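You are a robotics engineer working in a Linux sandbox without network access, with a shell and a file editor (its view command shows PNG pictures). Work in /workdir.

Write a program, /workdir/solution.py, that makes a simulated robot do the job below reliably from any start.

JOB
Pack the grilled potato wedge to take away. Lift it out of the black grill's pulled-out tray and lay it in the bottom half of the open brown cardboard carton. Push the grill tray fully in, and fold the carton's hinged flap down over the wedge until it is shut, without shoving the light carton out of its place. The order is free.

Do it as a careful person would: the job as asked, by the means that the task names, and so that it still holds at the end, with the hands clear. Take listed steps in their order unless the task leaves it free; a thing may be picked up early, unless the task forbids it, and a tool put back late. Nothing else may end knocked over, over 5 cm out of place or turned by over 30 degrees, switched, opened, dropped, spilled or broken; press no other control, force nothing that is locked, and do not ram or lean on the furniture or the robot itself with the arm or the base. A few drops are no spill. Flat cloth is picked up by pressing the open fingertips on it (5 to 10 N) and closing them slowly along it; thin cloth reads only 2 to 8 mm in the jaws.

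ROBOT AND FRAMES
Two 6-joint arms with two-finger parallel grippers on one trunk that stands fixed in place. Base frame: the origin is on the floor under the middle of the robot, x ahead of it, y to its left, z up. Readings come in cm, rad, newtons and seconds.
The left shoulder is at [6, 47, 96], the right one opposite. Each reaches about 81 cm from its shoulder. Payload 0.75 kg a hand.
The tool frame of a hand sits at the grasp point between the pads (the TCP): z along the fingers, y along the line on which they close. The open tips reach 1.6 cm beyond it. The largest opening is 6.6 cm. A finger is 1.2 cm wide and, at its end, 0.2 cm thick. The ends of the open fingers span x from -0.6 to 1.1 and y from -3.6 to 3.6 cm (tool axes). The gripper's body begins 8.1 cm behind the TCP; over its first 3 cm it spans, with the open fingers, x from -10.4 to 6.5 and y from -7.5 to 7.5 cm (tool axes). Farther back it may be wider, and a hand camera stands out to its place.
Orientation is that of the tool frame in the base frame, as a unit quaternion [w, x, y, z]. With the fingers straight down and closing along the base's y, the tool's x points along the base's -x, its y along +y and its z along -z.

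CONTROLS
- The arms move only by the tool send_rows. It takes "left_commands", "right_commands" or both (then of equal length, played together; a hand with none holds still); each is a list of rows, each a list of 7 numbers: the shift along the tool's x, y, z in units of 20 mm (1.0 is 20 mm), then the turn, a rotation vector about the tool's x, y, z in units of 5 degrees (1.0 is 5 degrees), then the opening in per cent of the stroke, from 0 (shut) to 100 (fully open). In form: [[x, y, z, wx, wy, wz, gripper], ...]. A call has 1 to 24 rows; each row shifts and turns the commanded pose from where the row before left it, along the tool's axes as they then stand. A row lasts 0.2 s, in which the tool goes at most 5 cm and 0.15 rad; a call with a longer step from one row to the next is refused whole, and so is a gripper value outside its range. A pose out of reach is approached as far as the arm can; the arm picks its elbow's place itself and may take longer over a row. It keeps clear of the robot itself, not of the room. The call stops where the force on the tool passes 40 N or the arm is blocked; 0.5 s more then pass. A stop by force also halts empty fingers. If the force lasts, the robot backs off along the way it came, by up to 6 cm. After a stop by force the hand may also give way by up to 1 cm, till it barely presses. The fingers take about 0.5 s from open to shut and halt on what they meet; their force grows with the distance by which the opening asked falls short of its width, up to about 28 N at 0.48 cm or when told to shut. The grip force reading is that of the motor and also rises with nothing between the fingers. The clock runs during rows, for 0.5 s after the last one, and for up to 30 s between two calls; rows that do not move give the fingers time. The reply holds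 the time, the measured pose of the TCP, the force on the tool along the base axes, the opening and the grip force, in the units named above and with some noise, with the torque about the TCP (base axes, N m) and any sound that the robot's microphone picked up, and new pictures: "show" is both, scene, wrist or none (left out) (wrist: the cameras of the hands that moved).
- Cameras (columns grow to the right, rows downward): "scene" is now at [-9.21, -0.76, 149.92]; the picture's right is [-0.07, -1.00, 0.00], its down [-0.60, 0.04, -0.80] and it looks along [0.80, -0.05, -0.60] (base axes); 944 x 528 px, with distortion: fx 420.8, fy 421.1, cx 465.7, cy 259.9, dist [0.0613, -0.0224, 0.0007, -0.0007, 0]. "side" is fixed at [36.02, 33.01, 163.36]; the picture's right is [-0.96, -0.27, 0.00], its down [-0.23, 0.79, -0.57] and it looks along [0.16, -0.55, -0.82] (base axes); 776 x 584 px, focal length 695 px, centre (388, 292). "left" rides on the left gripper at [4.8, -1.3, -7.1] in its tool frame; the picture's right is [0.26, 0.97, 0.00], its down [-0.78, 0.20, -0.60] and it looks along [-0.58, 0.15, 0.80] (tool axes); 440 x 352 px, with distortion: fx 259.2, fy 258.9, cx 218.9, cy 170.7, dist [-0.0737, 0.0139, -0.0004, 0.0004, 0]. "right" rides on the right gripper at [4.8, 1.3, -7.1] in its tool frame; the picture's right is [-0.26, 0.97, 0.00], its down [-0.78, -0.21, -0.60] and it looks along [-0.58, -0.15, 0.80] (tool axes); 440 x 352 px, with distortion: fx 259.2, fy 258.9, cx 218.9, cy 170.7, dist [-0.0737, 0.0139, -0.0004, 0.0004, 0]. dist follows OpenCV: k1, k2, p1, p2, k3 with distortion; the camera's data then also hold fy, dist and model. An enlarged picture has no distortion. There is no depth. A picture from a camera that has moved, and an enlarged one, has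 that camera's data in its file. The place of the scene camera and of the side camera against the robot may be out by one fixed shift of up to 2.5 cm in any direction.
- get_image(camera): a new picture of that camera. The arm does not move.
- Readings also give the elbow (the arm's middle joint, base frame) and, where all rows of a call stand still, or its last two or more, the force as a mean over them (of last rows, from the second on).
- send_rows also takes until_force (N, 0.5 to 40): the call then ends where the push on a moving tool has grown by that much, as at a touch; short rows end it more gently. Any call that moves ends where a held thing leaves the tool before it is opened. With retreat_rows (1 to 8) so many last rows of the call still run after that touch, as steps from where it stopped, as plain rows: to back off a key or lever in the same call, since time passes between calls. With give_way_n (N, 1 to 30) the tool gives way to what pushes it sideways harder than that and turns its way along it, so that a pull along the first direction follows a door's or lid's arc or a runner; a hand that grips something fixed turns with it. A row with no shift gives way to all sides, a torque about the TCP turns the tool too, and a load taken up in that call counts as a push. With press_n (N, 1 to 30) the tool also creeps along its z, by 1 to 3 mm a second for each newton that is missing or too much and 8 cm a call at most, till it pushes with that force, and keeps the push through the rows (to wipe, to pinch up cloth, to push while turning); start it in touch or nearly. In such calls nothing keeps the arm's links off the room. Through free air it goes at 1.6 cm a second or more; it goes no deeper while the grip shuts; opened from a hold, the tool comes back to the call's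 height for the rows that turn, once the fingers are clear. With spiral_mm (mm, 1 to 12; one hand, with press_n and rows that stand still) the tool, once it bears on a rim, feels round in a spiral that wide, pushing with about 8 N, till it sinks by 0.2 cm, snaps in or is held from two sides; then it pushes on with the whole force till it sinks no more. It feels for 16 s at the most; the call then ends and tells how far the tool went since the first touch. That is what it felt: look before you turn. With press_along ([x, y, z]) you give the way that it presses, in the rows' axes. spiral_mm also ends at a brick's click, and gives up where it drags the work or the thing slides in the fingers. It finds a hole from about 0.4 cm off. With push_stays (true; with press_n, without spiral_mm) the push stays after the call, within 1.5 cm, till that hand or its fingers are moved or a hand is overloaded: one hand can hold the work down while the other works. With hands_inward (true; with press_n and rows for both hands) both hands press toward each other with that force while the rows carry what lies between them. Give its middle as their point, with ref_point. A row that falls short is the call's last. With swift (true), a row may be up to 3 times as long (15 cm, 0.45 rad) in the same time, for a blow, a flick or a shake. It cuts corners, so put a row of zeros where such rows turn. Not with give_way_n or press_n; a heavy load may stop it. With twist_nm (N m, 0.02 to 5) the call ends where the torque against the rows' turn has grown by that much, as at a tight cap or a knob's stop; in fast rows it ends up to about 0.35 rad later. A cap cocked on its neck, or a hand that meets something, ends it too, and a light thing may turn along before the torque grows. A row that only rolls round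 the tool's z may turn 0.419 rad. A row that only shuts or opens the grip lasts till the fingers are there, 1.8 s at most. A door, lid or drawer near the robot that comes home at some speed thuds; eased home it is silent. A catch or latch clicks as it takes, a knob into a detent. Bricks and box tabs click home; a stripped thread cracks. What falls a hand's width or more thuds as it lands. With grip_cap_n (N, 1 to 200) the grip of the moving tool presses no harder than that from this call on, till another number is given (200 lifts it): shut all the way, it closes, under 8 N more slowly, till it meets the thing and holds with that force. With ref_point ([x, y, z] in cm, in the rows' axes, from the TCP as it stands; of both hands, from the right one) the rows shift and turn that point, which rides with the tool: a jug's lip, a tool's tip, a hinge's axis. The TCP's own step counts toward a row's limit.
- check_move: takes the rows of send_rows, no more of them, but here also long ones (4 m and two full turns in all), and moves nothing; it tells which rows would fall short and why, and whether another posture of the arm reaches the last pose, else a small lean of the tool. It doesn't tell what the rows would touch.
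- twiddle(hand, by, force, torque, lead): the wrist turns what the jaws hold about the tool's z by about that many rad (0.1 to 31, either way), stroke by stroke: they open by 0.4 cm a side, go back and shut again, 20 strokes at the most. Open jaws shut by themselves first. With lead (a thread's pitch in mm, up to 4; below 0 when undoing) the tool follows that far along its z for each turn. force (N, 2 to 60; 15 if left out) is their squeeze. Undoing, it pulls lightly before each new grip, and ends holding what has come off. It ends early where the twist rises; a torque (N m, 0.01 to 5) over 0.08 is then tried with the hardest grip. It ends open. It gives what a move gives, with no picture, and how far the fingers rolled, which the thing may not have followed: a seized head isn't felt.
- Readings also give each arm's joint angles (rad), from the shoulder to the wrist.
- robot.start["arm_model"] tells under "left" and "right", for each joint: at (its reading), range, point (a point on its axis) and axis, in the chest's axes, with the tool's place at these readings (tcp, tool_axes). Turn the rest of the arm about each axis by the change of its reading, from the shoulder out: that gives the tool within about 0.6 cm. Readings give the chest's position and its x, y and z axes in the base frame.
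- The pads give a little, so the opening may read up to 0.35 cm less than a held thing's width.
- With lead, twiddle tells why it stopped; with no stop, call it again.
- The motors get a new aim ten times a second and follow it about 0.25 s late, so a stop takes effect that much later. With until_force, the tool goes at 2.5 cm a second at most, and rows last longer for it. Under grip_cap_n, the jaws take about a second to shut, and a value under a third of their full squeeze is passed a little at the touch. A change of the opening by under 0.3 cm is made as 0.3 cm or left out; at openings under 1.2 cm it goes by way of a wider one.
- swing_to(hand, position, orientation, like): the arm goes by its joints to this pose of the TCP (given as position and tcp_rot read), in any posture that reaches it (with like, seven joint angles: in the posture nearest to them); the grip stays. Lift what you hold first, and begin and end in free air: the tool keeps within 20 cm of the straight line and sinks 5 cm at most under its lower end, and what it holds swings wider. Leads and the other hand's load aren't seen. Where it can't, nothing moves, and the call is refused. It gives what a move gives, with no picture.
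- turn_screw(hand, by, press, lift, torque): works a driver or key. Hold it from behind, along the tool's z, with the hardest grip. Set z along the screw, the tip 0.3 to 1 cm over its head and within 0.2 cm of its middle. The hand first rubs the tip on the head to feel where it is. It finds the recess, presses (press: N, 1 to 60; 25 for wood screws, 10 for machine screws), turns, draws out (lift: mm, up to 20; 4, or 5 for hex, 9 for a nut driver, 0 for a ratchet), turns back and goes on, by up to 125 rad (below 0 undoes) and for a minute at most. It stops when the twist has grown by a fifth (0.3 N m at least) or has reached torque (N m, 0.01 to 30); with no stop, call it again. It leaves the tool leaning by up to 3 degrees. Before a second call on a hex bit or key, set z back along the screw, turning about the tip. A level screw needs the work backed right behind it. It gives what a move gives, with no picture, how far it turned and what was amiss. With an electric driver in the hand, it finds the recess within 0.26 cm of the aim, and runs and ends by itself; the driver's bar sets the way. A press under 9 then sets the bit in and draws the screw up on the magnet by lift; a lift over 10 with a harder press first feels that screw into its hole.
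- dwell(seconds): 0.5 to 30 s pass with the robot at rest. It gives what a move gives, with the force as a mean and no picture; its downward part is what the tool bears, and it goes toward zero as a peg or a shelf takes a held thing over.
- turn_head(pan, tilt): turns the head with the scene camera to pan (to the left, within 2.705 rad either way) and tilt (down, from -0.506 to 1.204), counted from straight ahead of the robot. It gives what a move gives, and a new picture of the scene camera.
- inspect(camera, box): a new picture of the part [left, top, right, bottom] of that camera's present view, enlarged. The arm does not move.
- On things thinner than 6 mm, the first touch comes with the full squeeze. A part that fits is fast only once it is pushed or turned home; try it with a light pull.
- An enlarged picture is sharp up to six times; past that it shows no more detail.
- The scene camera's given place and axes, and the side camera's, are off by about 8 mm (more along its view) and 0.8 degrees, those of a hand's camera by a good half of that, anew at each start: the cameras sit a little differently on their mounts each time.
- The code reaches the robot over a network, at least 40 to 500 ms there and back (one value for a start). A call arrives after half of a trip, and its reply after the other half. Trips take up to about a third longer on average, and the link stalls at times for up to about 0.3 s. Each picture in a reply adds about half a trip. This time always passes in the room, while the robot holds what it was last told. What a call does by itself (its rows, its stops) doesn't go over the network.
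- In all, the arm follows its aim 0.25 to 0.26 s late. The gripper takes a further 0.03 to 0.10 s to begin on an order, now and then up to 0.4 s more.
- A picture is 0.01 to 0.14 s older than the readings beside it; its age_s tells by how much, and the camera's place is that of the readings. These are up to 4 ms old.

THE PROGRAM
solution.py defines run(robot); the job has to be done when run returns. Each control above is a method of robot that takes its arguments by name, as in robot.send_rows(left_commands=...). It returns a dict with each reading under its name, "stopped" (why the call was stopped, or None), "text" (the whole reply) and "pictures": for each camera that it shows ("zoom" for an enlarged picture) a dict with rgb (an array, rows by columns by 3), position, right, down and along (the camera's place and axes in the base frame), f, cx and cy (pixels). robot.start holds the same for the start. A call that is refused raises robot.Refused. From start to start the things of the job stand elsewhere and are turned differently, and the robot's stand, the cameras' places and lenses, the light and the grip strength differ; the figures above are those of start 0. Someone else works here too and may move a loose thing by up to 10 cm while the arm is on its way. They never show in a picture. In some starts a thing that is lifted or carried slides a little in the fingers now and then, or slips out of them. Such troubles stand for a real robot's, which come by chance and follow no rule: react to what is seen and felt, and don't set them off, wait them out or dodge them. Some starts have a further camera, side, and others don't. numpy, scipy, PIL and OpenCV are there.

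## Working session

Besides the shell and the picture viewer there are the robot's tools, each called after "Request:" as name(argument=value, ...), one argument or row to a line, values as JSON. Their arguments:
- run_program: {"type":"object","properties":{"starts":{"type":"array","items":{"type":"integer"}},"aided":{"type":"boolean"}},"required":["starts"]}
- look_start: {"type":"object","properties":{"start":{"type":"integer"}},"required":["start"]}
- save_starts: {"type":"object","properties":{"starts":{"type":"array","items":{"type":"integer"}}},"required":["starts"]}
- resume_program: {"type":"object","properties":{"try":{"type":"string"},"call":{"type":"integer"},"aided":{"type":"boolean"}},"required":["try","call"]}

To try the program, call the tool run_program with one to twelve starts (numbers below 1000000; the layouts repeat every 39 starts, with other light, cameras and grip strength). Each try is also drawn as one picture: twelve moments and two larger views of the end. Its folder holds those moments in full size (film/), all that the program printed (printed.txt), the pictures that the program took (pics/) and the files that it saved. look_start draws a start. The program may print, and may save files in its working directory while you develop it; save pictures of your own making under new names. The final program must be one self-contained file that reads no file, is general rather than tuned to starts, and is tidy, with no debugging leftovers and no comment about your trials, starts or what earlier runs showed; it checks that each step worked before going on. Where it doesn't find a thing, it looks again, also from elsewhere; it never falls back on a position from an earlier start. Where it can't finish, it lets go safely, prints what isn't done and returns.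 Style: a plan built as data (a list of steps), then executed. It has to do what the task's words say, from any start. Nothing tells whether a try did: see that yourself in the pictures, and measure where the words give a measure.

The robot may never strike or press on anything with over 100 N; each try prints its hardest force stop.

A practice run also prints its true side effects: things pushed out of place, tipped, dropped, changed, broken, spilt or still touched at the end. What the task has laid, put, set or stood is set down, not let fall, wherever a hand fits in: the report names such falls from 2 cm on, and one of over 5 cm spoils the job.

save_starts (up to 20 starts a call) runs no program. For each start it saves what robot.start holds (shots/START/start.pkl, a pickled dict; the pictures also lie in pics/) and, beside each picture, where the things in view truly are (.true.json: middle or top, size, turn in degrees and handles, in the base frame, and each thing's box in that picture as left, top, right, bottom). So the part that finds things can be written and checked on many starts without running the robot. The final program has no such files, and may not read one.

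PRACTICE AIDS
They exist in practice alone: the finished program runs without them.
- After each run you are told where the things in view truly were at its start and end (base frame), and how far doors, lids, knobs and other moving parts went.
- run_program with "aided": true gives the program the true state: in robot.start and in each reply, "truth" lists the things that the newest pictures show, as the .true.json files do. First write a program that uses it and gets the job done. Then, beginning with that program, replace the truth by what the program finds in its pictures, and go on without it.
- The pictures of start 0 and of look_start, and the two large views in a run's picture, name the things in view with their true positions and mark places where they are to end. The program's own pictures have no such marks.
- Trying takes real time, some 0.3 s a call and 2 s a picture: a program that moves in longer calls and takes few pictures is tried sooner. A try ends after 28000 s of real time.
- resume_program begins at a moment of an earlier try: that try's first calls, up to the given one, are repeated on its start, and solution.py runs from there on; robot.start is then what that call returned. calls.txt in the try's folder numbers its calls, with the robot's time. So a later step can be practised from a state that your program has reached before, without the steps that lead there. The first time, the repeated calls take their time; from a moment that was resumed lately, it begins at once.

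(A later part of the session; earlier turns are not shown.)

```bash
cd /workdir && cat src/c_arm.py src/d_plan.py
```

```text
# ---------------------------------------------------------------------------------------- the arms

UPPER_ARM, FOREARM, HAND = 30.59, 30.0, 19.97
SHOULDER = np.array([6.0, 47.0, 0.0])
STROKE, PINCH_OPENING, RELEASE_OPENING = 6.6, 2.7, 3.2
GRIP_FORCE, SHUT_FORCE = 4.0, 10.0
TIP = np.array([0.3, 0.0, 1.6])
EASY_REACH, FULL_REACH = 56.5, 59.3

# Spheres that fill a finger (x, y beyond the pad, z, radius) and the rest of the hand.
FINGER = np.array([[0.0, 0.15, 1.3, 0.3], [0.6, 0.15, 1.3, 0.3], [-0.2, 0.45, 0.4, 0.5], [0.7, 0.45, 0.4, 0.5],
                   [-0.4, 0.7, -0.6, 0.7], [0.8, 0.7, -0.6, 0.7], [-0.6, 0.95, -1.8, 0.95], [0.9, 0.95, -1.8, 0.95],
                   [-1.0, 1.2, -3.2, 1.2], [1.1, 1.2, -3.2, 1.2], [-1.5, 1.4, -4.7, 1.5], [1.5, 1.4, -4.7, 1.5],
                   [0.0, 1.2, -6.4, 1.9]])
BODY = np.array([[x, y, -8.5, 1.8] for x in (-1.3, 1.3) for y in (-6.1, -3.1, 0, 3.1, 6.1)]
                + [[3.2, 0, -10, 2], [-5.5, 0, -11.2, 2.4], [-9.2, -0.8, -11.2, 2.9], [-9.2, 0.8, -11.2, 2.9],
                   [-1.4, 0, -11.8, 3], [0, 0, -14.5, 3.2], [0, 0, -17.3, 3.4], [0, 0, -20, 3.9]])
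HAND_CAMERA = np.array([5.1, -1.3, -8.2, 1.7])


def joint_angles(wrist, frame):
    """Waist, shoulder, elbow, forearm roll, wrist pitch and wrist spin; wrist counts from the shoulder."""
    span = np.clip(length(wrist), 5, UPPER_ARM + FOREARM - 0.01)
    waist = bearing(wrist)
    shoulder = (np.arccos(wrist[..., 2] / length(wrist))
                - np.arccos((UPPER_ARM ** 2 + span ** 2 - FOREARM ** 2) / (2 * UPPER_ARM * span)))
    elbow = np.arccos((span ** 2 - UPPER_ARM ** 2 - FOREARM ** 2) / (2 * UPPER_ARM * FOREARM))
    hand = about(Y, -shoulder - elbow) @ about(Z, -waist) @ frame
    return np.stack([waist, shoulder, elbow, np.arctan2(hand[..., 1, 2], hand[..., 0, 2]),
                     np.arccos(np.clip(hand[..., 2, 2], -1, 1)), np.arctan2(hand[..., 2, 1], -hand[..., 2, 0])], -1)


def linkage(angles):
    """Elbow, wrist and TCP, counted from the shoulder, and the tool's axes."""
    upper = about(Z, angles[..., 0]) @ about(Y, angles[..., 1])
    fore = upper @ about(Y, angles[..., 2])
    frame = fore @ about(Z, angles[..., 3]) @ about(Y, angles[..., 4]) @ about(Z, angles[..., 5])
    elbow = UPPER_ARM * upper[..., 2]
    wrist = elbow + FOREARM * fore[..., 2]
    return elbow, wrist, wrist + HAND * frame[..., 2], frame


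def friction_lead(angles, way):
    """How far each joint's aim must run ahead, given the way that it last moved."""
    lead = way * np.array([0.003, 0.007, 0.009, 0.003, 0.004, 0.003])
    if way[1] < 0:
        lead[1] = -0.0008 * max(length(linkage(angles)[1][:2]) - 11, 5)
    return lead


class Arm:
    """One arm, moved in world poses.

    It learns the shift from its readings to the world (offset), the errors in its joints' zeros (bias)
    and how far its camera sits from the stated place (mount).
    """

    def __init__(self, robot, side):
        self.robot, self.side = robot, side
        self.sign = 1 if side == "left" else -1
        self.anchor = np.array(robot.start["chest position"], float) + SHOULDER * [1, self.sign, 1]
        self.offset, self.bias, self.mount = np.zeros(3), np.zeros(6), np.zeros(3)
        self.aligned = False
        self.note(robot.start)
        self.opening, self.grip_cap = STROKE, 200
        self.reset_aim()

    def note(self, reply):
        w, x, y, z = reply[f"{self.side}_tcp_rot"]
        self.read_place = np.array(reply[f"{self.side}_position"], float)
        self.read_frame = Rotation.from_quat([x, y, z, w]).as_matrix()
        self.read_angles = joint_angles(self.read_place - HAND * self.read_frame[:, 2] - self.anchor, self.read_frame)
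        self.width = reply[f"{self.side}_width"]

    def reset_aim(self):
        self.aim = (self.read_place, self.read_frame)
        self.goal, self.way, self.trim = self.read_angles, np.zeros(6), np.zeros(6)

    @property
    def shoulder(self):
        return self.anchor + self.offset

    @property
    def place(self):
        return self.shoulder + linkage(self.read_angles + self.bias)[2]

    @property
    def frame(self):
        return linkage(self.read_angles + self.bias)[3]

    @property
    def tip(self):
        return self.place + self.frame @ TIP

    @property
    def pose(self):
        return self.unwound(pose_of(self.place, self.frame))

    @property
    def rest_pose(self):
        return np.r_[self.shoulder + [29, 2 * self.sign - 5, 20], 0, 0.9, 0]

    @property
    def parked(self):
        return length(self.place - self.rest_pose[:3]) < 3

    @property
    def holding(self):
        return self.grip_cap == GRIP_FORCE and 0.5 < self.width < 2.8

    def calibrate(self, place, frame):
        """Explains where the hand was seen to be, with errors that are small at the fingertips in usual postures."""
        usual = joint_angles(choices(np.linspace(27, 54, 4), [0], [9]).T, FINGERS_DOWN)

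        def misfit(errors):
            bias, offset = errors[:6], errors[6:]
            _, _, reach, axes = linkage(self.read_angles + bias)
            return np.r_[(self.anchor + offset + reach - place) / 0.25,
                         Rotation.from_matrix(axes @ frame.T).as_rotvec() / 0.008,
                         (linkage(usual + bias)[2] - linkage(usual)[2]).ravel() / 1.4, bias / 0.045, offset / 1.7]

        self.bias, self.offset = np.split(least_squares(misfit, np.zeros(9)).x, [6])
        self.aligned = True

    def wrists(self, poses):
        return poses[..., :3] - HAND * frames(poses)[..., 2] - self.shoulder

    def angles(self, poses):
        """The joint angles for the poses, as the motors will read them."""
        return joint_angles(self.wrists(poses), frames(poses)) - self.bias

    def unwound(self, poses):
        """The same poses, with the yaw that the wrist reaches without passing its end stop."""
        poses, angles = np.array(poses, float), self.angles(poses)
        centre = angles[..., 0] - wrap(angles[..., 5])
        poses[..., 3] = centre + wrap(poses[..., 3] - centre)
        return poses

    def drawn_in(self, poses, limit=EASY_REACH + 1):
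        """The poses, moved level toward the shoulder where the wrist would lie beyond the limit."""
        wrist = self.wrists(poses)
        out = length(wrist[..., :2])
        excess = np.maximum(out - np.sqrt(np.maximum(limit ** 2 - wrist[..., 2] ** 2, 1)), 0)
        return shifted(poses, -excess[..., None] * heading(bearing(wrist)))

    def strain(self, poses):
        """A cost for postures near the arm's limits; infinite beyond them."""
        _, _, elbow, roll, pitch, spin = np.moveaxis(np.abs(self.angles(poses)), -1, 0)
        span = (UPPER_ARM + FOREARM) * np.cos(elbow / 2)
        nearness = np.stack([(span - EASY_REACH) / (FULL_REACH - EASY_REACH), (20 - span) / 6, (roll - 1.3) / 0.9,
                             (pitch - 1.95) / 0.18, (0.5 - pitch) / 0.3, (spin - 2.6) / 0.3], -1)
        return np.where(nearness.max(-1) > 1, np.inf, 2 * (np.maximum(nearness, 0) ** 2).sum(-1))

    def spheres(self, poses, opening):
        """Centres and radii of the spheres that fill the fingers, the hand and the forearm at each pose."""
        fingers = np.r_[FINGER + [0, opening / 2, 0, 0], (FINGER + [0, opening / 2, 0, 0]) * [1, -1, 1, 1]]
        hand = np.r_[fingers, BODY, [HAND_CAMERA * [1, self.sign, 1, 1]]]
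        centres = poses[:, None, :3] + hand[:, :3] @ np.swapaxes(frames(poses), 1, 2)
        elbow, wrist, _, _ = linkage(self.angles(poses) + self.bias)
        forearm = self.shoulder + wrist[:, None] + np.linspace(0.13, 0.65, 5)[:, None] * (elbow - wrist)[:, None]
        return np.concatenate([centres, forearm], 1), np.r_[hand[:, 3], [3.6] * 5]

    def crowding(self, poses, opening, boxes, load=(), wider=1.0):
        """For each pose: 0 where every box has its margin, 1 where something touches, more where it cuts in."""
        centres, radii = self.spheres(poses, opening)
        bulk = np.where(np.arange(len(radii)) < 2 * len(FINGER), radii, np.inf)
        if len(load):
            carried = poses[:, None, :3] + load @ np.swapaxes(frames(poses), 1, 2)
            centres = np.concatenate([centres, carried], 1)
            radii, bulk = (np.r_[values, [Wedge.HALF_HEIGHT] * len(load)] for values in (radii, bulk))
        worst = np.zeros(len(poses))
        for box in boxes:
            gaps = (box.distance(centres) - radii)[:, bulk > box.touch]
            worst = np.maximum(worst, 1 - gaps.min(1) / (box.margin * wider))
        return worst

    def shadows(self, margin):
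        """Convex shapes round the whole arm as it stands, for telling what it hides in a picture."""
        centres, radii = self.spheres(self.pose[None], self.width)
        elbow, wrist, _, _ = linkage(self.read_angles + self.bias)
        ball = choices(*[(-1, 0, 1)] * 3).T
        ball = ball[length(ball) > 0]
        ball /= length(ball)[:, None]
        links = [self.shoulder + np.r_[a + ball * (4.5 + margin), b + ball * (4.5 + margin)]
                 for a, b in ((0 * elbow, elbow), (elbow, wrist))]
        return [centre + ball * (radius + margin) for centre, radius in zip(centres[0], radii)] + links

    def send(self, rows, show="none"):
        reply = self.robot.send_rows(**{f"{self.side}_commands": rows}, show=show, grip_cap_n=self.grip_cap)
        self.note(reply)
        if reply["stopped"] or "out of reach" in reply["text"]:
            self.reset_aim()
            raise Setback(f"the {self.side} arm was stopped: {reply['stopped'] or 'out of reach'}")
        return reply

    def rest(self, count, show="none"):
        return self.send([[0.0] * 6 + [100 * self.opening / STROKE]] * count, show)

    def rows_to(self, angles):
        """The rows that take the aim to these joint angles, allowing for friction."""
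        moving = np.abs(angles - self.goal) > 3e-4
        self.way = np.where(moving, np.sign(angles - self.goal), self.way)
        self.goal = angles
        _, _, place, frame = linkage(angles + friction_lead(angles, self.way) + self.trim)
        return self.rows_for(place + self.anchor, frame)

    def rows_for(self, place, frame):
        shift, swing = place - self.aim[0], Rotation.from_matrix(self.aim[1].T @ frame).as_rotvec()
        count = int(max(length(shift) / 4.5, length(swing) / 0.14)) + 1
        rows = [[*((self.aim[1] @ turn(swing * k / count)).T @ shift / count / 2),
                 *(np.degrees(swing) / count / 5), 100 * self.opening / STROKE] for k in range(count)]
        self.aim = (place, frame)
        return np.array(rows).tolist()

    def relax(self):
        """Takes the aim back to where the hand is, so that it touches without pressing."""
        rows = self.rows_for(self.read_place, self.read_frame)
        self.reset_aim()
        self.send(rows)

    def follow(self, poses, learn=True):
        """Moves through the poses, a row each. In free air, what is left over trims later aims."""
        if np.isinf(self.strain(poses[-1:])).any() and length(self.wrists(poses[-1])) > FULL_REACH + 0.8:
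            raise Setback(f"a pose lies beyond the {self.side} arm's reach")
        self.goal = self.read_angles if learn else self.goal
        rows = [row for angles in self.angles(poses) for row in self.rows_to(angles)]
        for first in range(0, len(rows), 24):
            self.send(rows[first:first + 24])
        if learn:
            self.trim = np.clip(self.trim + 0.7 * wrap(self.goal - self.read_angles), -0.03, 0.03)

    def glide(self, pose, step=1.0, stride=2.5):
        """A straight, careful move in short calls that ends close to the pose."""
        for stop in between(self.pose, self.unwound(pose), stride, 0.3):
            self.follow(between(self.pose, stop, step))
        self.settle(pose)

    def settle(self, pose, within=0.25):
        for _ in range(3):
            if length(self.place - pose[:3]) > within:
                self.follow(pose[None])

    def feel(self, pose, direction, free, limit, step=0.2):
        """Creeps on from a pose until something halts the hand; returns how far it got, or None.

        Within the free distance only a firm halt counts.
        """
        start, reached = (self.place - pose[:3]) @ direction, 0.0
        for ahead in np.arange(1, round(limit / step) + 3) * step:
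            self.follow(shifted(pose, direction * (start + ahead))[None], learn=False)
            before, reached = reached, (self.place - pose[:3]) @ direction - start
            if reached - before < 0.4 * step and ahead - reached > (0.6 * step if start + reached > free else 0.8):
                self.relax()
                return start + reached
        return None

    def grip(self, opening, cap=200):
        self.opening, self.grip_cap = opening, cap
        self.rest(6 if cap == GRIP_FORCE else 2)

    def view(self):
        """A picture of the hand's camera, which is given in the tool frame."""
        picture = Picture(self.rest(1, show="wrist")["pictures"][self.side])
        picture.origin = (picture.origin - self.read_place) @ self.read_frame + self.mount
        picture.axes = self.read_frame.T @ picture.axes
        return picture

    def look(self):
        """A picture of the hand's camera, which is placed in the world."""
        picture = self.view()
        picture.origin = self.place + self.frame @ picture.origin
        picture.axes = self.frame @ picture.axes
        picture.hide(self.shadows(0.4)[:2 * len(FINGER)])
        return picture

    def travel(self, pose, boxes, top):
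        """Goes up, across and down to a pose, no higher than it takes to keep clear."""
        start, end = self.pose, self.unwound(pose)
        limit = max(EASY_REACH + 1, length(self.wrists(np.array([start, end]))).max())
        routes = []
        for height in np.r_[np.arange(min(start[2], end[2]), top, 1.5), top]:
            corners = [start] + [shifted(p, Z * max(height - p[2], 0)) for p in (start, end)] + [end]
            legs = [self.drawn_in(between(a, b, 2.0), limit) for a, b in zip(corners, corners[1:])
                    if length(a - b) > 0.01]
            path = np.concatenate(legs or [end[None]])
            crowd = self.crowding(path, max(self.opening, self.width), boxes, wider=1.7)
            awkward = np.isinf(self.strain(path)).sum()
            routes.append((20 * crowd.max() ** 2 + (crowd ** 2).sum() + 0.1 * height + 0.5 * awkward, len(routes), legs))
        for leg in min(routes)[2]:
            for part in np.array_split(leg, len(leg) // 12 + 1):
                self.follow(part)
        self.settle(end)


# --------------------------------------------------------------------------------- choosing poses

PITCHES = np.arange(-4, 6) * 0.15


@dataclass(frozen=True)
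class Move:
    """A chosen hand pose with the way up from it; crowding is as Arm.crowding gives it."""
    pose: np.ndarray
    back: np.ndarray
    crowding: float
    cost: float

    def backed(self, arm, distance):
        limit = max(EASY_REACH + 1, length(arm.wrists(self.pose)))
        return arm.drawn_in(shifted(self.pose, self.back * distance), limit)


@dataclass(frozen=True)
class Hold:
    """The hand's lean against the level wedge, and how far from the wedge's middle it grips."""
    pitch: float
    roll: float
    shift: float = 0.0

    @property
    def load(self):
        """Points along the wedge, in the tool frame."""
        along = np.array([-np.cos(self.pitch), 0, np.sin(self.pitch)])
        up = np.array([-np.sin(self.pitch), 0, -np.cos(self.pitch)])
        return lower_corner(self.pitch) + 0.7 * up + (np.linspace(-2.8, 2.8, 5) - self.shift)[:, None] * along


def lower_corner(pitch):
    """The part of the fingers' ends that is lowest at this pitch, in the tool frame."""
    return TIP + 0.6 * np.clip(np.asarray(pitch) / 0.15, -1, 1)[..., None] * X


def resting(poses, height, opening, load=()):
    """The poses, raised or lowered till the lowest part of the fingers or their load is at this height."""
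    up = frames(poses)[..., 2, :]
    lowest = up @ TIP - 0.6 * np.abs(up[..., 0]) - (opening / 2 + 0.2) * np.abs(up[..., 1])
    if len(load):
        lowest = np.minimum(lowest, (up @ load.T).min(-1) - Wedge.HALF_HEIGHT)
    return shifted(poses, (height - lowest - poses[..., 2])[..., None] * Z)


def cheapest(arm, poses, backs, costs, opening, boxes, load=(), keep=200):
    """Adds strain and crowding, at each pose and on the way up from it, to the costs; returns the best and its index."""
    costs, crowd = costs + arm.strain(poses), np.full(len(poses), np.inf)
    total = crowd.copy()
    live = np.flatnonzero(np.isfinite(costs))
    if len(live):
        crowd[live] = arm.crowding(poses[live], opening, boxes, load)
        live = live[np.argsort(costs[live] + 12 * crowd[live] ** 2)[:keep]]
        limit = np.maximum(EASY_REACH + 1, length(arm.wrists(poses[live])))
        for distance in (3, 6, 9, 13):
            raised = arm.drawn_in(shifted(poses[live], backs[live] * distance), limit)
            crowd[live] = np.maximum(crowd[live], arm.crowding(raised, opening, boxes, load))
            costs[live] += np.minimum(arm.strain(raised), 10) / 4
        total[live] = costs[live] + 12 * crowd[live] ** 2
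    best = total.argmin()
    return Move(poses[best], backs[best], crowd[best], total[best]), best


def plan_laying(arm, carton, boxes, hold, changes, yaw_now=None):
    """The best pose for setting the wedge down on the carton's floor; changes are those of pitch to try."""
    yaw, change, rocking, spot = choices(np.radians(np.arange(0, 360, 15)), changes, (-0.2, 0, 0.2), range(9))
    aside = np.where(spot > 0, 1.3, 0)[:, None] * heading(carton.yaw + spot * np.pi / 4)
    poses = poses_at(carton.base + aside, yaw, hold.pitch + change, hold.roll + rocking, hold.load.mean(0))
    poses = arm.unwound(resting(poses, carton.base[2] + Carton.THICKNESS, 2 * Wedge.HALF_WIDTH, hold.load))
    costs = 6 * np.abs(change) + 4 * np.abs(rocking) + 0.4 * (spot > 0)
    costs += 0 if yaw_now is None else 0.4 * np.abs(poses[:, 3] - yaw_now)
    return cheapest(arm, poses, np.tile(Z, (len(poses), 1)), costs, RELEASE_OPENING, boxes, hold.load, keep=80)[0]


def best_pinch(arm, wedge, carton, boxes, costs, side, skew, pitch, roll, shift, aside):
    """The cheapest of many ways to stand the open fingers round the wedge, and its hold.

    The grip turns the wedge into line with the fingers, which must not swing it against the carton.
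    """
    yaw = wedge.yaw + np.pi * (side < 0)
    spot = wedge.foot + shift[:, None] * heading(yaw) + aside[:, None] * heading(yaw + np.pi / 2)
    poses = poses_at(spot, yaw + skew, pitch, -side * roll, lower_corner(pitch))
    poses = arm.unwound(resting(poses, wedge.foot[2], PINCH_OPENING))
    gripped = spot + (np.linspace(-0.5, 0.5, 5)[:, None] * Wedge.LENGTH - shift)[..., None] * heading(yaw + skew)
    costs = costs + 4 * np.maximum(2.2 - carton.gap(gripped).min(0), 0) ** 2 + 0.2 * np.abs(arm.angles(poses)[:, 5])
    backs = heading(yaw + skew) * -np.sin(pitch)[:, None] + np.cos(pitch)[:, None] * Z
    if carton.gap(wedge.foot) < 4:
        backs = -frames(poses)[..., 2]
    move, best = cheapest(arm, poses, backs, costs, PINCH_OPENING, boxes)
    return move, Hold(pitch[best], -side[best] * roll[best], shift[best])


def plan_grasp(arm, wedge, carton, boxes, roll, later):
    """A pinch that will carry the wedge; later gives the further cost of each side and pitch.

    One side of the wedge slopes, so the hand rolls to bring the finger on the skin side lower.
    """
    ways = choices((1, -1), (-0.4, -0.2, 0, 0.2, 0.4), PITCHES, [roll], (-1.3, -0.7, 0, 0.7, 1.3), [0])
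    side, skew, pitch, _, shift, _ = ways
    costs = 6 * np.abs(skew) + 2.5 * pitch ** 2 + 1.5 * shift ** 2 + [later.get(key, 0) for key in zip(side, pitch)]
    return best_pinch(arm, wedge, carton, boxes, costs, *ways)


def plan_catch(arm, wedge, carton, boxes):
    """A pinch that is good enough to slide the wedge along on what it lies on."""
    ways = choices((1, -1), np.arange(-2, 3) * 0.4, np.arange(-3, 5) * 0.22, (-0.35, -0.15, 0, 0.18, 0.35),
                   np.arange(-3, 4) * 0.75, (-0.45, 0, 0.45))
    _, skew, pitch, roll, shift, aside = ways
    costs = 3 * skew ** 2 + pitch ** 2 + 3 * np.abs(roll - 0.18) + 0.4 * shift ** 2 + 2 * np.abs(aside)
    return best_pinch(arm, wedge, carton, boxes, costs, *ways)


def plan_slide(arm, wedge, hold, grill, boxes):
    """The level shift of the hand that takes a caught wedge to where the fingers have most room."""
    distance, angle = choices((3, 5, 7, 9), np.arange(16) * np.pi / 8)
    shifts = distance[:, None] * heading(angle)
    on_the_way = np.max([arm.crowding(shifted(arm.pose, share * shifts), arm.width, boxes, hold.load)
                         for share in (1.5 / distance[:, None], 0.5, 0.75, 1)], axis=0)
    count, there = np.ones(len(shifts)), []
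    for side in (1, -1):
        poses = poses_at(wedge.foot + shifts, (wedge.yaw + np.pi * (side < 0)) * count, 0.1 * count,
                         -side * 0.2 * count, TIP)
        there.append(arm.crowding(arm.drawn_in(arm.unwound(poses)), PINCH_OPENING + 2, boxes, wider=2))
    costs = (12 * on_the_way ** 2 + 3 * np.min(there, axis=0) + 0.1 * distance
             + np.minimum(arm.strain(shifted(arm.pose, shifts)), 20)
             + np.maximum(-Grill.TABLE_EDGE - grill.local(wedge.foot + shifts)[:, 0], 0))
    return shifts[costs.argmin()]


def eased(corners, step):
    """A path past the corners, with rounded turns, that starts and ends slowly."""
    path = np.concatenate([corners[:1] * 2] + [between(a, b, step, 0.12) for a, b in zip(corners, corners[1:])]
                          + [corners[-1:] * 2])
    return (path[:-2] + path[1:-1] + path[2:])[1:] / 3


def plan_carry(arm, end, load, carton, grill, boxes):
    """A level path to over the end pose, as low as will clear the rims, so that a slip does no harm."""
    start, table = arm.pose, carton.base[2]
    boxes = boxes + carton.bottom_boxes(margin=1.1) + carton.flap_boxes()
    limit = max(EASY_REACH + 1, length(arm.wrists(np.array([start, end]))).max())
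    detours = [[]] + [[np.r_[carton.base + radius * heading(angle), start[3:] + share * (end - start)[3:]]]
                      for radius, angle, share in choices((12, 17), np.arange(12) * np.pi / 6, (0.2, 0.6, 1)).T]
    best = (np.inf, None)
    for height in (4.7, 7, 11, 15, 19, 23):
        for detour in detours:
            path = np.r_[[start], eased([start, *detour, end], 2.6)]
            path = arm.drawn_in(resting(path, table + height, 2 * Wedge.HALF_WIDTH, load), limit)
            over_edge = (grill.local(path[:, :3])[:, 0] < -Grill.TABLE_EDGE).sum()
            cost = 0.35 * height + 0.12 * len(path) + over_edge + 2 * np.isinf(arm.strain(path)).sum()
            if cost < best[0]:
                ends = np.r_[between(start, path[0], 2), between(path[-1], end, 2)]
                cost += 20 * max(arm.crowding(path, arm.width, boxes, load).max(),
                                 arm.crowding(ends, arm.width, boxes, load).max() - 0.3) ** 2
                best = min(best, (cost, path), key=lambda route: route[0])
    return best[1]


def plan_push(arm, grill, boxes):
    """Poses of the shut fingers just before the tray's front and just short of where it is in."""
    options = []
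    for left, first, last in choices((0, -6, 6), (-0.15, 0, 0.15, 0.3), (0.3, 0.45, 0.6)).T:
        tips = np.array([grill.at(-Grill.TRAY_LIP - back, left, 1.3) for back in (max(grill.out, 0) + 3.4, 3)])
        start, end = arm.unwound(poses_at(tips, np.full(2, grill.yaw), np.array([first, last]), np.zeros(2), TIP))
        path = np.r_[between(shifted(start, 8 * Z), start, 2), between(start, shifted(end, 2.5 * grill.axes[:, 0]), 2)]
        cost = 12 * arm.crowding(path, 0, boxes).max() ** 2 + arm.strain(path).max()
        options.append((cost + 0.05 * abs(left) + last - first, len(options), start, end))
    cost, _, start, end = min(options)
    if cost > 15:
        raise Setback("there is no room for the hand before the tray")
    return start, end


def on_flap(arm, carton, turns, aside, gap=0.0):
    """Poses that lay the shut fingers against the flap's top; turns are the last three numbers of each pose."""
    axes, top = carton.flap_axes, carton.flap_boxes()[0]
    outward = np.interp(carton.flap, (1.0, 1.9), (10.6, 10.0))
    poses = np.c_[carton.hinge + (aside[:, None] * Y + [outward, 0, Carton.FLAP_DEPTH]) @ axes.T, turns]
    tools = np.swapaxes(frames(poses), 1, 2)
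    poses[:, :3] -= TIP @ tools
    fingers = np.r_[FINGER, FINGER * [1, -1, 1, 1]]
    for _ in range(4):
        depth = (fingers[:, 3] - top.distance(poses[:, None, :3] + fingers[:, :3] @ tools)).max(1)
        poses = shifted(poses, np.maximum(depth, 0)[:, None] * axes[:, 2])
    return arm.unwound(shifted(poses, gap * axes[:, 2]))


def plan_folding(arm, carton, boxes, final):
    """The cost of this arm's best stroke that folds the flap to the final angle, and its poses from behind the flap."""
    spin, toward, along, aside = choices(np.arange(12) * np.pi / 6, np.arange(-3, 4) * 0.2, np.arange(-5, 6) * 0.25,
                                         (-3.3, 0, 3.3))
    lean = toward[:, None] * heading(carton.yaw) + along[:, None] * heading(carton.yaw + np.pi / 2)
    turns = np.c_[carton.yaw + spin, lean[:, :2]]
    glancing = np.maximum(carton.flap - 1.4 - toward - 0.4 * np.abs(along), 0)
    costs = 20 * glancing ** 2 + toward ** 2 + 1.5 * along ** 2 + 0.2 * np.abs(aside)
    stages = ([(carton.flap, 2.5, 0)] + [(flap, 0, 0) for flap in np.linspace(final, carton.flap, 6)]
              + [(carton.flap, 2.5, 4), (carton.flap, 2.5, 8)])
    crowd, strain = np.zeros((2, len(costs)))
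    for count, (flap, gap, lift) in enumerate(stages):
        live = np.argsort(costs + strain + 12 * crowd ** 2)[:400 if count else None]
        costs[np.setdiff1d(np.arange(len(costs)), live)] = np.inf
        stage = replace(carton, flap=flap)
        poses = on_flap(arm, stage, turns[live], aside[live], gap)
        poses = arm.drawn_in(shifted(poses, lift * Z), FULL_REACH - 1) if lift else poses
        strain[live] = np.maximum(strain[live], arm.strain(poses) + 0.1 * np.abs(arm.angles(poses)[:, 5]))
        flap_boxes = [replace(box, margin=1.5, touch=0 if lift else 2) for box in stage.flap_boxes()]
        crowd[live] = np.maximum(crowd[live], arm.crowding(poses, 0, boxes + stage.bottom_boxes() + flap_boxes))
    costs += strain + 12 * crowd ** 2
    best = [costs.argmin()]
    flaps = np.linspace(carton.flap, final, int(abs(carton.flap - final) / 0.06) + 2)
    arc = [(carton.flap, gap) for gap in (2.5, 1.8, 1.2, 0.6)] + [(flap, 0) for flap in flaps]
    return costs.min(), np.concatenate([on_flap(arm, replace(carton, flap=flap), turns[best], aside[best], gap)
                                        for flap, gap in arc])


def plan_view(arm, target, distance, boxes, screens=()):
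    """A pose from which the hand's camera sees the target clear of the fingers and of the screens."""
    swing, pitch = choices(np.linspace(-1, 1, 9), np.linspace(-0.6, 0.6, 9))
    camera, sight = np.array([4.8, -1.3 * arm.sign, -7.1]), distance * np.array([-0.36, 0.12 * arm.sign, 0.925])
    poses = arm.unwound(poses_at(target, bearing(target - arm.shoulder) + swing, pitch, 0 * pitch, camera + sight))
    costs = (np.abs(swing) + 2 * np.abs(pitch) + 3 * arm.strain(poses)
             + 30 * arm.crowding(poses, STROKE, boxes, wider=2.5) ** 2)
    rays = target - np.linspace(0.05, 0.8, 25)[:, None, None] * (frames(poses) @ sight)
    costs += 3 * (2 - np.min([np.full(len(poses), 2), *(box.distance(rays).min(0) for box in screens)], axis=0))
    if np.isinf(costs.min()):
        raise Setback(f"the {arm.side} hand cannot get a view of the place")
    return poses[costs.argmin()]
```

```bash
cd /workdir && cat src/e_job.py src/f_run.py
```

```text
# ------------------------------------------------------------------------- what the robot knows

WORKTOP_AIM = np.array([42.0, -12.0, 80.0])
HEAD_SWEEP = ((0, 0), (0.35, -0.1), (-0.35, -0.1), (0, -0.3))
BENCH_FRONT, BENCH_TOP = 17.5, -12.7
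FLAP_OPEN, FLAP_AJAR = np.radians([85, 110, 135]), np.radians([0, 25, 55])


class Job:
    """The robot, and the things as they were last seen."""

    def __init__(self, robot):
        self.robot = robot
        self.arms = [Arm(robot, "right"), Arm(robot, "left")]
        self.scene = Picture(robot.start["pictures"]["scene"])
        self.carton = self.grill = self.table = self.wedge = None
        self.carrier, self.hold, self.taken_at = self.arms[0], None, None
        self.pinches = self.slides = self.misses = 0
        self.mirages = []
        self.laid = self.packed = self.tray_home = self.flap_home = False

    @property
    def top(self):
        """A height for the TCP that clears everything on the worktop."""
        return self.table + 27

    def fixtures(self):
        bench = self.arms[0].shoulder * [0, 0, 1] + self.arms[0].offset * [1, 1, 0]
        return [Box.spanning(self.table * Z, np.eye(3), (0, -100, -10), (100, 100, 0), 1.5, touch=1.0),
                Box.spanning(bench, np.eye(3), (-40, -62, BENCH_TOP - 5), (BENCH_FRONT, 62, BENCH_TOP), 2.0),
                *self.grill.body_boxes()]

    def obstacles(self):
        return self.fixtures() + self.grill.tray_boxes() + self.carton.boxes()

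    def travel(self, arm, pose):
        """Takes one empty hand to a pose, with the other out of its way."""
        for other in self.arms:
            if other is not arm:
                self.park(other)
        arm.travel(pose, self.obstacles(), self.top)

    def carry(self, pose):
        """Takes the held wedge, low and smoothly, to over a pose."""
        arm, boxes = self.carrier, self.fixtures() + self.grill.tray_boxes()
        path = plan_carry(arm, pose, self.hold.load, self.carton, self.grill, boxes)
        arm.follow(eased([arm.pose, path[0]], 1.5))
        arm.follow(path[1:])

    def set_down(self, pose):
        """Lowers the held wedge till it rests, near this pose, and lets go of it."""
        arm, above = self.carrier, shifted(pose, 1.2 * Z)
        arm.follow(eased([arm.pose, above], 1.5))
        arm.settle(above, 0.5)
        if arm.feel(above, -Z, 0.3, 3) is None:
            raise Setback("the wedge did not come to rest")
        arm.grip(RELEASE_OPENING)
        arm.glide(shifted(arm.pose, 2 * Z))

    def park(self, arm):
        """Takes a hand out of the way: with the wedge, to over where that was taken from."""
        if arm.holding:
            self.carry(self.taken_at)
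        elif self.grill is None and not arm.parked:
            arm.follow(between(arm.pose, arm.rest_pose, 3))
        elif not arm.parked:
            arm.travel(arm.rest_pose, self.obstacles(), self.top)

    def back_off(self, arm, distance=8):
        """Takes a hand up and away from what it was working at, by the way with most room."""
        ways = [Z + share * away for share in (0, 0.5, 1.5) for away in (-arm.frame[:, 2], -self.grill.axes[:, 0])]
        ends = [arm.drawn_in(shifted(arm.pose, way * distance / length(way)), FULL_REACH - 1) for way in ways]
        paths = [between(arm.pose, end, 1.5) for end in ends]
        arm.follow(min(paths, key=lambda path: (arm.crowding(path, arm.width, self.obstacles()) ** 2).sum()))

    def seen(self, data):
        picture = Picture(data)
        for arm in self.arms:
            picture.hide(arm.shadows(1.5 if arm.aligned else 4))
        return picture

    def aim_head(self, pan, tilt):
        sight = WORKTOP_AIM - self.scene.origin
        reply = self.robot.turn_head(pan=float(bearing(sight) + pan),
                                     tilt=float(min(np.arctan2(-sight[2], length(sight[:2])) + tilt, 1.2)))
        self.scene = self.seen(reply["pictures"]["scene"])

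    def look(self, centre, half_width):
        """An enlarged picture of the scene camera round a point."""
        size = np.array(self.scene.hidden.shape[::-1])
        half = size * min(half_width * self.scene.scale(centre) / size[0], 0.5)
        middle = np.clip(self.scene.project(centre), half, size - half)
        box = [int(edge) for edge in (*(middle - half), *(middle + half))]
        return self.seen(self.robot.inspect(camera="scene", box=box)["pictures"]["zoom"])

    def carton_stays(self):
        """Looks whether the carton still stands as last seen, and keeps what it sees if so."""
        picture = self.look(self.carton.middle, 30)
        fit = fit_carton(picture, self.carton, np.zeros(8), [1, 1, 0.1, 0.1, 0.2] + [1e-4] * 3, picture.origin)
        stays = fit.overlap > 0.8 and fit.carton.differs(self.carton) < 1.2
        if stays and fit.good:
            self.carton = fit.carton
        return stays

    def find_carton(self):
        """Finds the carton anew. At first it is open, and its foot gives the height of the worktop."""
        first = self.grill is None
        table, spread = (WORKTOP_AIM[2], 3) if first else (self.table, 0.1)
        for sweep in HEAD_SWEEP:
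            self.aim_head(*sweep)
            for pixels in map(pixels_of, patches(self.scene.tan > TAN)[:3]):
                middle = self.scene.cast(pixels.mean(0), table + 5)
                if len(pixels) < 50 * self.scene.scale(middle) ** 2 or length(middle - WORKTOP_AIM) > 55:
                    continue
                picture = self.look(middle, 30)
                fit = max((search_carton(picture, middle - 5 * Z, flaps, spread)
                           for flaps in ([FLAP_OPEN] if first else [FLAP_OPEN, FLAP_AJAR])), key=lambda fit: fit.merit)
                if fit.good:
                    self.carton, self.table = fit.carton, fit.carton.base[2] if first else table
                    return
            for arm in self.arms:
                self.park(arm)
        raise Setback("the carton is not to be seen")

    def update_carton(self):
        """Returns whether the carton has moved, having found it again if so."""
        moved = not self.carton_stays()
        if moved:
            self.find_carton()
        return moved

    def find_grill(self):
        for sweep in HEAD_SWEEP:
            self.aim_head(*sweep)
            rough, _ = locate_grill(self.scene, self.table)
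            picture = self.look(rough.at(0, 0, 4), 42)
            grill, quality = locate_grill(picture, self.table, rough)
            out, clearness = tray_travel(picture, grill)
            if quality > 0.45 and clearness > 0.08:
                self.grill = replace(grill, out=out)
                return
        raise Setback("the grill and its tray are not to be seen")

    def wedge_in(self, picture, passed_over=()):
        """The loose wedge in a picture, if there is one apart from the places to pass over."""
        return next((wedge for wedge in loose_wedges(picture, self.carton, self.grill)
                     if all(length(wedge.foot - place) > 2.5 for place in passed_over)), None)

    def seen_again(self, picture):
        """The wedge as a closer picture shows it. If it isn't there, far views of that place are no longer trusted."""
        for wedge in loose_wedges(picture, self.carton, self.grill):
            if length(wedge.foot - self.wedge.foot) < 4:
                return wedge
        self.mirages.append(self.wedge.foot)
        raise Setback("the wedge is no longer where it was seen")

    def look_from_above(self, arm, place, distance):
        self.travel(arm, plan_view(arm, place, distance, self.obstacles(), self.carton.boxes()))
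        if arm.opening != STROKE:
            arm.grip(STROKE)
        return arm.look()

    def look_in_carton(self):
        """Looks whether the wedge lies in the carton; a fainter mark will do once it was felt to rest there."""
        self.update_carton()
        for distance in (24, 29):
            mark = floor_mark(self.look_from_above(self.carrier, self.carton.base, distance), self.carton)
            self.packed = mark > (0.018 if self.laid else 0.032)
            if self.packed:
                break
        return self.packed

    def find_wedge(self):
        """Looks from where the cameras are, then from above; None if the wedge has got into the carton."""
        places = [self.grill.at(-9, left, Grill.TRAY_FLOOR) for left in (0, 22, -10, 45)]
        pictures = [self.carrier.look()] + [self.look(place, 36) for place in places[:2]]
        sightings = filter(None, [self.wedge_in(picture, self.mirages) for picture in pictures])
        wedge = max(sightings, key=lambda wedge: min(wedge.seen, 5.5), default=None)
        if self.pinches and not (wedge and self.grill.in_tray(wedge.foot)) and self.look_in_carton():
            return None
        if wedge:
            return wedge
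        round_carton = self.carton.base + 9 * heading(self.carton.yaw + np.arange(4) * np.pi / 2)
        for place in [self.wedge.foot] * bool(self.wedge) + places + list(round_carton):
            arm = min(self.arms, key=lambda arm: length(arm.shoulder - place) + 20 * (not arm.aligned))
            self.align(arm)
            wedge = (self.wedge_in(self.look_from_above(arm, place, 30))
                     or self.wedge_in(self.look(place, 36), self.mirages))
            if wedge:
                return wedge
        raise Setback("the wedge is not to be seen")

    def align(self, arm):
        """Learns where the hand truly is and how it is turned, from its view of the carton."""
        for distance in (33, 38, 29, 35):
            if arm.aligned:
                return
            arm.grip(STROKE)
            self.travel(arm, plan_view(arm, self.carton.middle, distance, self.obstacles()))
            if self.update_carton():
                continue
            fit = sight_carton(arm.look(), self.carton, arm.place, 1.5 if self.arms[0].aligned else 2.5)
            error = self.carton.base - fit.carton.base
            if fit.good and length(arm.offset + error) < 6.5 and length(fit.twist) < 0.25:
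                arm.calibrate(arm.place + error, turn(fit.twist) @ arm.frame)
                for other in self.arms:
                    other.offset = other.offset if other.aligned else arm.offset
        if not arm.aligned:
            raise Setback(f"the {arm.side} hand's camera does not show the carton where the scene camera does")


# --------------------------------------------------------------------------------------- the steps

PINCH_ROLLS = (0.21, 0.26, 0.18, 0.23, 0.3, 0.14)


def clear_view(job):
    """Opens and parks both hands, and lets each camera find its place from the fingers."""
    for arm in job.arms:
        arm.grip(STROKE)
        job.park(arm)
        offset, quality = finger_offset(arm.view(), arm.width / 2)
        if quality > 0.5:
            arm.mount = arm.mount + offset


def hands_clear(job):
    return all(arm.parked for arm in job.arms)


def survey(job):
    job.find_carton()
    job.find_grill()
    job.align(job.arms[0])


def surveyed(job):
    return job.arms[0].aligned


def approach(job, arm, pinch):
    """Comes down over the wedge, looking on the way; returns the pinch as the last look corrects it."""
    for distance in (11, 5.5, 2.8):
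        if distance > 10:
            arm.grip(STROKE)
            job.travel(arm, pinch.backed(arm, distance))
        else:
            arm.glide(pinch.backed(arm, distance))
        seen = job.seen_again(arm.look())
        along = heading(seen.yaw)
        slack = max(Wedge.LENGTH - seen.seen - 0.3, 0) / 2
        error = seen.foot - job.wedge.foot
        error -= along * np.clip(error @ along, -slack, slack)
        swing = wrap(seen.yaw - job.wedge.yaw)
        if length(error) > 2 or abs(swing if distance > 10 else wrap(2 * swing) / 2) > 0.3:
            raise Setback("the wedge lies otherwise than it first seemed")
        job.wedge = replace(job.wedge, foot=job.wedge.foot + error)
        pinch = replace(pinch, pose=shifted(pinch.pose, error))
        if arm.opening != PINCH_OPENING:
            arm.grip(PINCH_OPENING)
    return pinch


def take_hold(job, arm, pinch, hold):
    """Stands the fingertips round the wedge, which also tells their true height, and closes them gently."""
    job.align(arm)
    job.carrier, job.hold = arm, hold
    pose = approach(job, arm, pinch).pose
    arm.glide(shifted(pose, 1.5 * Z))
    depth = arm.feel(pose, -Z, -0.8, 3)
    if depth is None or depth < -0.9 - 0.3 * job.misses:
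        job.misses += 1
        raise Setback("the fingertips did not come to rest beside the wedge")
    arm.grip(0, GRIP_FORCE)
    if not arm.holding:
        raise Setback("the fingers closed without the wedge")
    arm.offset = arm.offset + np.clip(depth, -0.8, 0.4) * Z
    job.taken_at = arm.pose


def best_arm(job, plan):
    """The right arm with its plan, unless that is poor and the left arm's is clearly better."""
    right, left = job.arms
    first = plan(right)
    second = plan(left) if first[0].cost > 6 else first
    return (left, *second) if second[0].cost < first[0].cost - 3 else (right, *first)


def slide_wedge(job):
    """Catches the wedge wherever the fingers fit and slides it to where it can be gripped well."""
    job.slides += 1
    arm, catch, hold = best_arm(job, lambda arm: plan_catch(arm, job.wedge, job.carton, job.obstacles()))
    if catch.crowding > (1.3 if job.grill.in_tray(job.wedge.foot) else 0.9):
        raise Setback("there is no room for the fingers round the wedge")
    take_hold(job, arm, catch, hold)
    end = shifted(arm.pose, plan_slide(arm, job.wedge, hold, job.grill, job.obstacles()) + 0.1 * Z)
    arm.follow(between(arm.pose, end, 0.6), learn=False)
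    arm.grip(PINCH_OPENING)
    job.back_off(arm)


def make_room(job):
    """Finds the wedge. If the fingers have no room round it, moves it, or first the tray if it lies beside that."""
    job.update_carton()
    job.wedge = job.find_wedge()
    if not (has_room(job) or job.grill.in_tray(job.wedge.foot) or job.tray_home):
        push_tray(job)
        job.wedge = job.find_wedge()
    if not has_room(job):
        slide_wedge(job)
        job.wedge = job.find_wedge()


def has_room(job):
    """Whether a good pinch is within reach, if one is needed; less will do after a slide than after a miss."""
    if job.packed:
        return True
    grasp = best_arm(job, lambda arm: plan_grasp(arm, job.wedge, job.carton, job.obstacles(), PINCH_ROLLS[0], {}))[1]
    return grasp.crowding < 1 and grasp.cost < max(2.5 + 3 * job.slides - job.misses, 1.5)


def pick_up_wedge(job):
    boxes, roll = job.obstacles(), PINCH_ROLLS[job.pinches % len(PINCH_ROLLS)]

    def plan(arm):
        later = {(side, pitch): min(plan_laying(arm, job.carton, boxes, Hold(pitch, -side * roll), (-0.2, 0, 0.2)).cost, 30)
                 for side in (1, -1) for pitch in PITCHES}
        return plan_grasp(arm, job.wedge, job.carton, boxes, roll, later)

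    arm, grasp, hold = best_arm(job, plan)
    if grasp.crowding > 1:
        raise Setback("there is no room for the fingers round the wedge")
    take_hold(job, arm, grasp, hold)
    job.pinches, job.laid = job.pinches + 1, False
    rise = np.array([0.1, 0.2, 0.35, 0.55, 0.8, 1.1, 1.4, 1.7, 1.95, 2.1])[:, None] * grasp.back / grasp.back[2]
    arm.follow(shifted(arm.pose, rise))


def wedge_held(job):
    job.carrier.rest(1)
    return job.carrier.holding


def lay_wedge(job):
    arm = job.carrier
    job.update_carton()
    laying = plan_laying(arm, job.carton, job.obstacles(), job.hold, np.arange(-4, 5) * 0.1, arm.pose[3])
    if laying.crowding > 1:
        raise Setback("there is no room for the hand in the carton")
    job.carry(laying.pose)
    if not job.carton_stays():
        raise Setback("the carton is no longer where it was seen")
    job.set_down(laying.pose)
    job.laid = True
    arm.glide(laying.backed(arm, 9))


def wedge_in_carton(job):
    return job.look_in_carton()


def push_tray(job):
    arm, grill = job.arms[0], job.grill
    start, end = plan_push(arm, grill, job.fixtures() + job.carton.boxes())
    arm.grip(0, SHUT_FORCE)
    job.travel(arm, shifted(start, 6 * Z))
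    arm.glide(start)
    arm.follow(between(start, end, 0.8), learn=False)
    depth = arm.feel(end, grill.axes[:, 0], 1.0, 6)
    job.tray_home = depth is not None and depth > 1
    job.grill = replace(grill, out=0.0)
    arm.glide(shifted(end, 2 * Z))
    job.park(arm)


def tray_in(job):
    job.find_grill()
    return job.tray_home and job.grill.out < 1.5


def fold_stroke(job):
    """Folds the flap till it is about shut, or part of the way where that is easier; returns the arm and its last pose."""
    job.update_carton()
    boxes = job.fixtures() + job.grill.tray_boxes()
    finals = (0.0, 1.1) if job.carton.flap > 1.4 else (0.0,)
    cost, _, final, arm = min(
        (plan_folding(arm, job.carton, boxes, final)[0] + 2 * final + (not arm.aligned), arm.sign, final, arm)
        for arm in job.arms for final in finals)
    if cost > 25:
        raise Setback("neither hand can get behind the flap")
    job.align(arm)
    _, stroke = plan_folding(arm, job.carton, boxes, final)
    arm.grip(0, SHUT_FORCE)
    job.travel(arm, stroke[0])
    if not job.carton_stays():
        raise Setback("the carton is no longer where it was seen")
    swing = stroke[1:] if final else stroke[1:-2]
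    for part in np.array_split(swing, len(swing) // 12 + 1):
        arm.follow(part)
    job.carton = replace(job.carton, flap=final)
    return arm, stroke[-1]


def fold_flap(job):
    """Folds the flap down and presses it lightly till it lies on the rim."""
    arm, end = fold_stroke(job)
    if job.carton.flap:
        job.back_off(arm, 4)
        arm, end = fold_stroke(job)
    depth = arm.feel(end, -Z, -1.0, 3)
    job.flap_home = depth is not None and depth > -1.0
    arm.glide(shifted(arm.pose, 3 * Z))
    job.park(arm)


def flap_shut(job):
    job.update_carton()
    return job.flap_home and job.carton.flap < 0.12


def withdraw(job):
    for arm in job.arms:
        job.park(arm)


def free_hands(job):
    """Lifts any empty hand that is still down among the things."""
    for arm in job.arms:
        if job.grill is not None and not arm.holding and arm.tip[2] < job.table + 9:
            job.back_off(arm)


def hands_free(job):
    return job.grill is None or all(arm.holding or arm.tip[2] > job.table + 4 for arm in job.arms)


def let_go(job):
    """Puts a wedge that is still held back where it was taken from."""
    if job.carrier.holding:
        job.carry(job.taken_at)
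        job.set_down(job.taken_at)
    free_hands(job)
    withdraw(job)


# ---------------------------------------------------------------------------------------- the plan

@dataclass(frozen=True)
class Step:
    """Act does the step and check tells whether it worked.

    A step that handles the wedge is left out once that is packed, and starts again with the search if it is lost.
    """
    name: str
    act: Callable
    check: Callable
    tries: int
    handles_wedge: bool = False


SEARCH = Step("find the wedge and make room round it", make_room, has_room, 14, handles_wedge=True)
PLAN = [
    Step("clear the view", clear_view, hands_clear, 3),
    Step("find the carton and the grill", survey, surveyed, 3),
    SEARCH,
    Step("lift the wedge out", pick_up_wedge, wedge_held, 14, handles_wedge=True),
    Step("lay the wedge in the carton", lay_wedge, wedge_in_carton, 8, handles_wedge=True),
    Step("push the tray in", push_tray, tray_in, 3),
    Step("fold the flap shut", fold_flap, flap_shut, 4),
    Step("take the hands clear", withdraw, hands_clear, 2),
]
RECOVER = Step("free the hands", free_hands, hands_free, 2)
GIVE_UP = Step("let go and take the hands clear", let_go, hands_clear, 3)


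def attempt(job, step):
    """Runs a step and its check once, and returns whether it worked."""
    try:
        step.act(job)
        if not step.check(job):
            raise Setback("its check failed")
    except (Setback, job.robot.Refused) as trouble:
        print(f"{step.name}: {trouble}")
        return False
    return True


def insist(job, step):
    return any(attempt(job, step) for _ in range(step.tries))


def run(robot):
    job, index, failures = Job(robot), 0, [0] * len(PLAN)
    while index < len(PLAN):
        step = PLAN[index]
        if step.handles_wedge and job.packed or attempt(job, step):
            index += 1
            continue
        failures[index] += 1
        insist(job, RECOVER)
        if failures[index] == step.tries:
            insist(job, GIVE_UP)
            print("Not done: " + "; ".join(step.name for step in PLAN[index:]))
            return
        if step.handles_wedge and not job.carrier.holding:
            index = PLAN.index(SEARCH)
    print("Done: the wedge is in the carton, the tray is in and the flap is shut.")
```

```bash
cd /workdir && cat dev/build.py dev/x2.py dev/cfg.json; cat dev/t_sight.py | head -60; ls runs | tail -20
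```

```text
import sys
parts=['a_base.py','b_vision.py','c_arm.py','d_plan.py','e_job.py']
src=''.join(open('/workdir/src/'+f).read() for f in parts)
import os
if os.path.exists('/workdir/src/f_run.py'):src+=open('/workdir/src/f_run.py').read()
open('/workdir/dev/prog.py','w').write(src)
if len(sys.argv)>1 and sys.argv[1]=='final':open('/workdir/solution.py','w').write(src)
elif len(sys.argv)>1:open('/workdir/solution.py','w').write(open('/workdir/dev/'+sys.argv[1]).read())
import sys,os,re,json;sys.path.insert(0,'/workdir/dev')
from spy import *
from dataclasses import replace
def run(robot):
    log('cwd',os.getcwd())
    cfg=json.load(open('/workdir/dev/cfg.json'))
    top=[t for t in robot.start['truth'] if 'top' in t][0]['top']
    import world
    s=min(range(20),key=lambda k:np.linalg.norm(np.array(world.truth(k)['floor']['top'])-top))
    modes=set(cfg.get(str(s),[]));log('layout',s,modes);print(s,modes)
    def wrap(f):
        def g(job):
            log('==',f.__name__);r=f(job)
            log('   ',f.__name__,r,'carton',short(job.carton),'grill',short(job.grill));return r
        return g
    for k,st in enumerate(prog.PLAN):
        prog.PLAN[k]=dataclasses.replace(st,act=wrap(st.act),check=wrap(st.check))
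        if st is prog.SEARCH:prog.SEARCH=prog.PLAN[k]
    def once(m):
        if m in modes:modes.discard(m);log('INJECT',m);return True
    ap=prog.approach
    def approach(job,arm,pinch):
        if once('wedge'):
            d=np.array([1.0,6.0 if job.grill.local(job.wedge.foot)[1]<0 else -6.0,0])
            job.wedge=replace(job.wedge,foot=job.wedge.foot+d);pinch=replace(pinch,pose=prog.shifted(pinch.pose,d))
        return ap(job,arm,pinch)
    prog.approach=approach
    pl=prog.plan_laying
    uc=prog.Job.update_carton
    def update(job):
        r=uc(job)
        if job.carrier.holding and once('carton'):
            job.carton=job.carton.adjusted(np.array([0,-5,0,0.2,0]))
        if job.tray_home and once('carton2'):
            job.carton=replace(job.carton,base=job.carton.base-5*job.carton.axes[:,0])
        return r
    prog.Job.update_carton=update
    pc=prog.plan_carry
    ca=prog.Job.carry
    def carry(job,pose):
        arm=job.carrier
        for m,gap in(('drop',4.0),('drop2',1.0)):
          if once(m):
            path=pc(arm,pose,job.hold.load,job.carton,job.grill,job.fixtures()+job.grill.tray_boxes())
            arm.follow(prog.eased([arm.pose,path[0]],1.5))
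            fine=np.concatenate([prog.between(a,b,0.7) for a,b in zip(path,path[1:])])
            if m=='drop':k=next(i for i,p in enumerate(fine) if job.grill.local(p[:3])[1]>18+gap or job.grill.local(p[:3])[0]<-20-gap)
            else:k=next(i for i,p in enumerate(fine) if np.abs((p[:3]-job.carton.base)@job.carton.axes)[:2].max()<6.5+3.0)
            n=np.argmin(prog.length(path[:,:3]-fine[k][:3]))
            arm.follow(np.r_[path[1:n],[fine[k]]]);arm.grip(4.0);arm.grip(0,prog.GRIP_FORCE)
            raise prog.Setback('injected drop')
        return ca(job,pose)
    prog.Job.carry=carry
    if 'giveup' in modes:
        def bad(job,pose):raise prog.Setback('injected')
        cs=prog.Job.carton_stays
        prog.Job.carton_stays=lambda job:cs(job) and not(job.carrier.holding and prog.length(job.carrier.place-job.carton.base)<10)
    prog.print=lambda *a:(log('PRINT',*a),print(*[str(x)[:90].replace('the ','') for x in a]))
    try:prog.run(Spy(robot))
    except Exception:log(traceback.format_exc());print('failed',traceback.format_exc()[-400:])
{"18":["drop"],"3":["drop2"],"8":["drop2"],"14":["drop2"],"2":["drop"]}
import sys,glob,json,re;sys.path.insert(0,'/workdir/dev')
from prog import *
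from PIL import Image
np.set_printoptions(precision=2,suppress=True,linewidth=200)
def load_pic(path):
    d=json.load(open(path[:-4]+'.json'));d['rgb']=np.array(Image.open(path).convert('RGB'));return Picture(d)
class A(Arm):
    def __init__(s):pass
def views(run):
    log=open(run+'/log.txt').read()
    top=eval(re.search(r'floor.top=(\[.*?\])',log)[1]);yaw=float(re.search(r'floor.yaw=(\S+)',log)[1])
    true=Carton(np.array(top)-0.2*Z,np.radians(yaw-90),np.radians(110.2))
    mount=np.array([float(v) for v in re.search(r'finger_offset \(\[(.*?)\]',log)[1].split()])
    w=np.array([float(v) for v in re.search(r'search_carton CartonFit\(Carton\(\[(.*?)\]',log)[1].split()])
    p0=load_pic(run+'/pics/000_right.png')
    out=[]
    ax=np.array([[-0.26,0.97,0],[-0.78,-0.21,-0.60],[-0.58,-0.15,0.80]]).T;u,_,v=np.linalg.svd(ax);ax=u@v
    for f in sorted(glob.glob(run+'/pics/*_right.png')):
        p=load_pic(f);F=p.axes@ax.T;tcp=p.origin-F@[4.8,1.3,-7.1];p.origin=p.origin+F@mount
        px=p.project(true.middle)
        if not(110<px[0]<330 and 60<px[1]<290) or length(p.origin-true.middle)>45:continue
        fingers=np.r_[FINGER+[0,3.3,0,0],(FINGER+[0,3.3,0,0])*[1,-1,1,1]]
        ball=choices(*[(-1,0,1)]*3).T;ball=ball[length(ball)>0];ball/=length(ball)[:,None]
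        p.hide([tcp+F@c[:3]+ball*(c[3]+.4) for c in fingers])
        out.append((f,p,tcp,F))
    return true,w,out
if __name__=='__main__':
  for run in sys.argv[1:]:
    true,w,vs=views(run);print(run,'world-true',w-true.base)
    for f,p,tcp,F in vs:
        for sp in (2.5,0.6):
            fit=sight_carton(p,true,tcp,sp)
            print('  ',f[-13:-10],sp,'d %.0f'%length(p.origin-true.base),'yaw %.1f'%pose_of(tcp,F)[3],'err',true.base-fit.carton.base,'twist',np.degrees(fit.twist).round(1),'%.2f %.2f'%(fit.matched,fit.overlap),end=' |')
        print()
023_start15
023_start7
024_start16
024_start17
024_start18
024_start19
024_start43
024_start48
025_start1
025_start18
025_start3
025_start5
026_start18
026_start3
026_start6
027_start18
028_start14
028_start18
028_start2
028_start8
```

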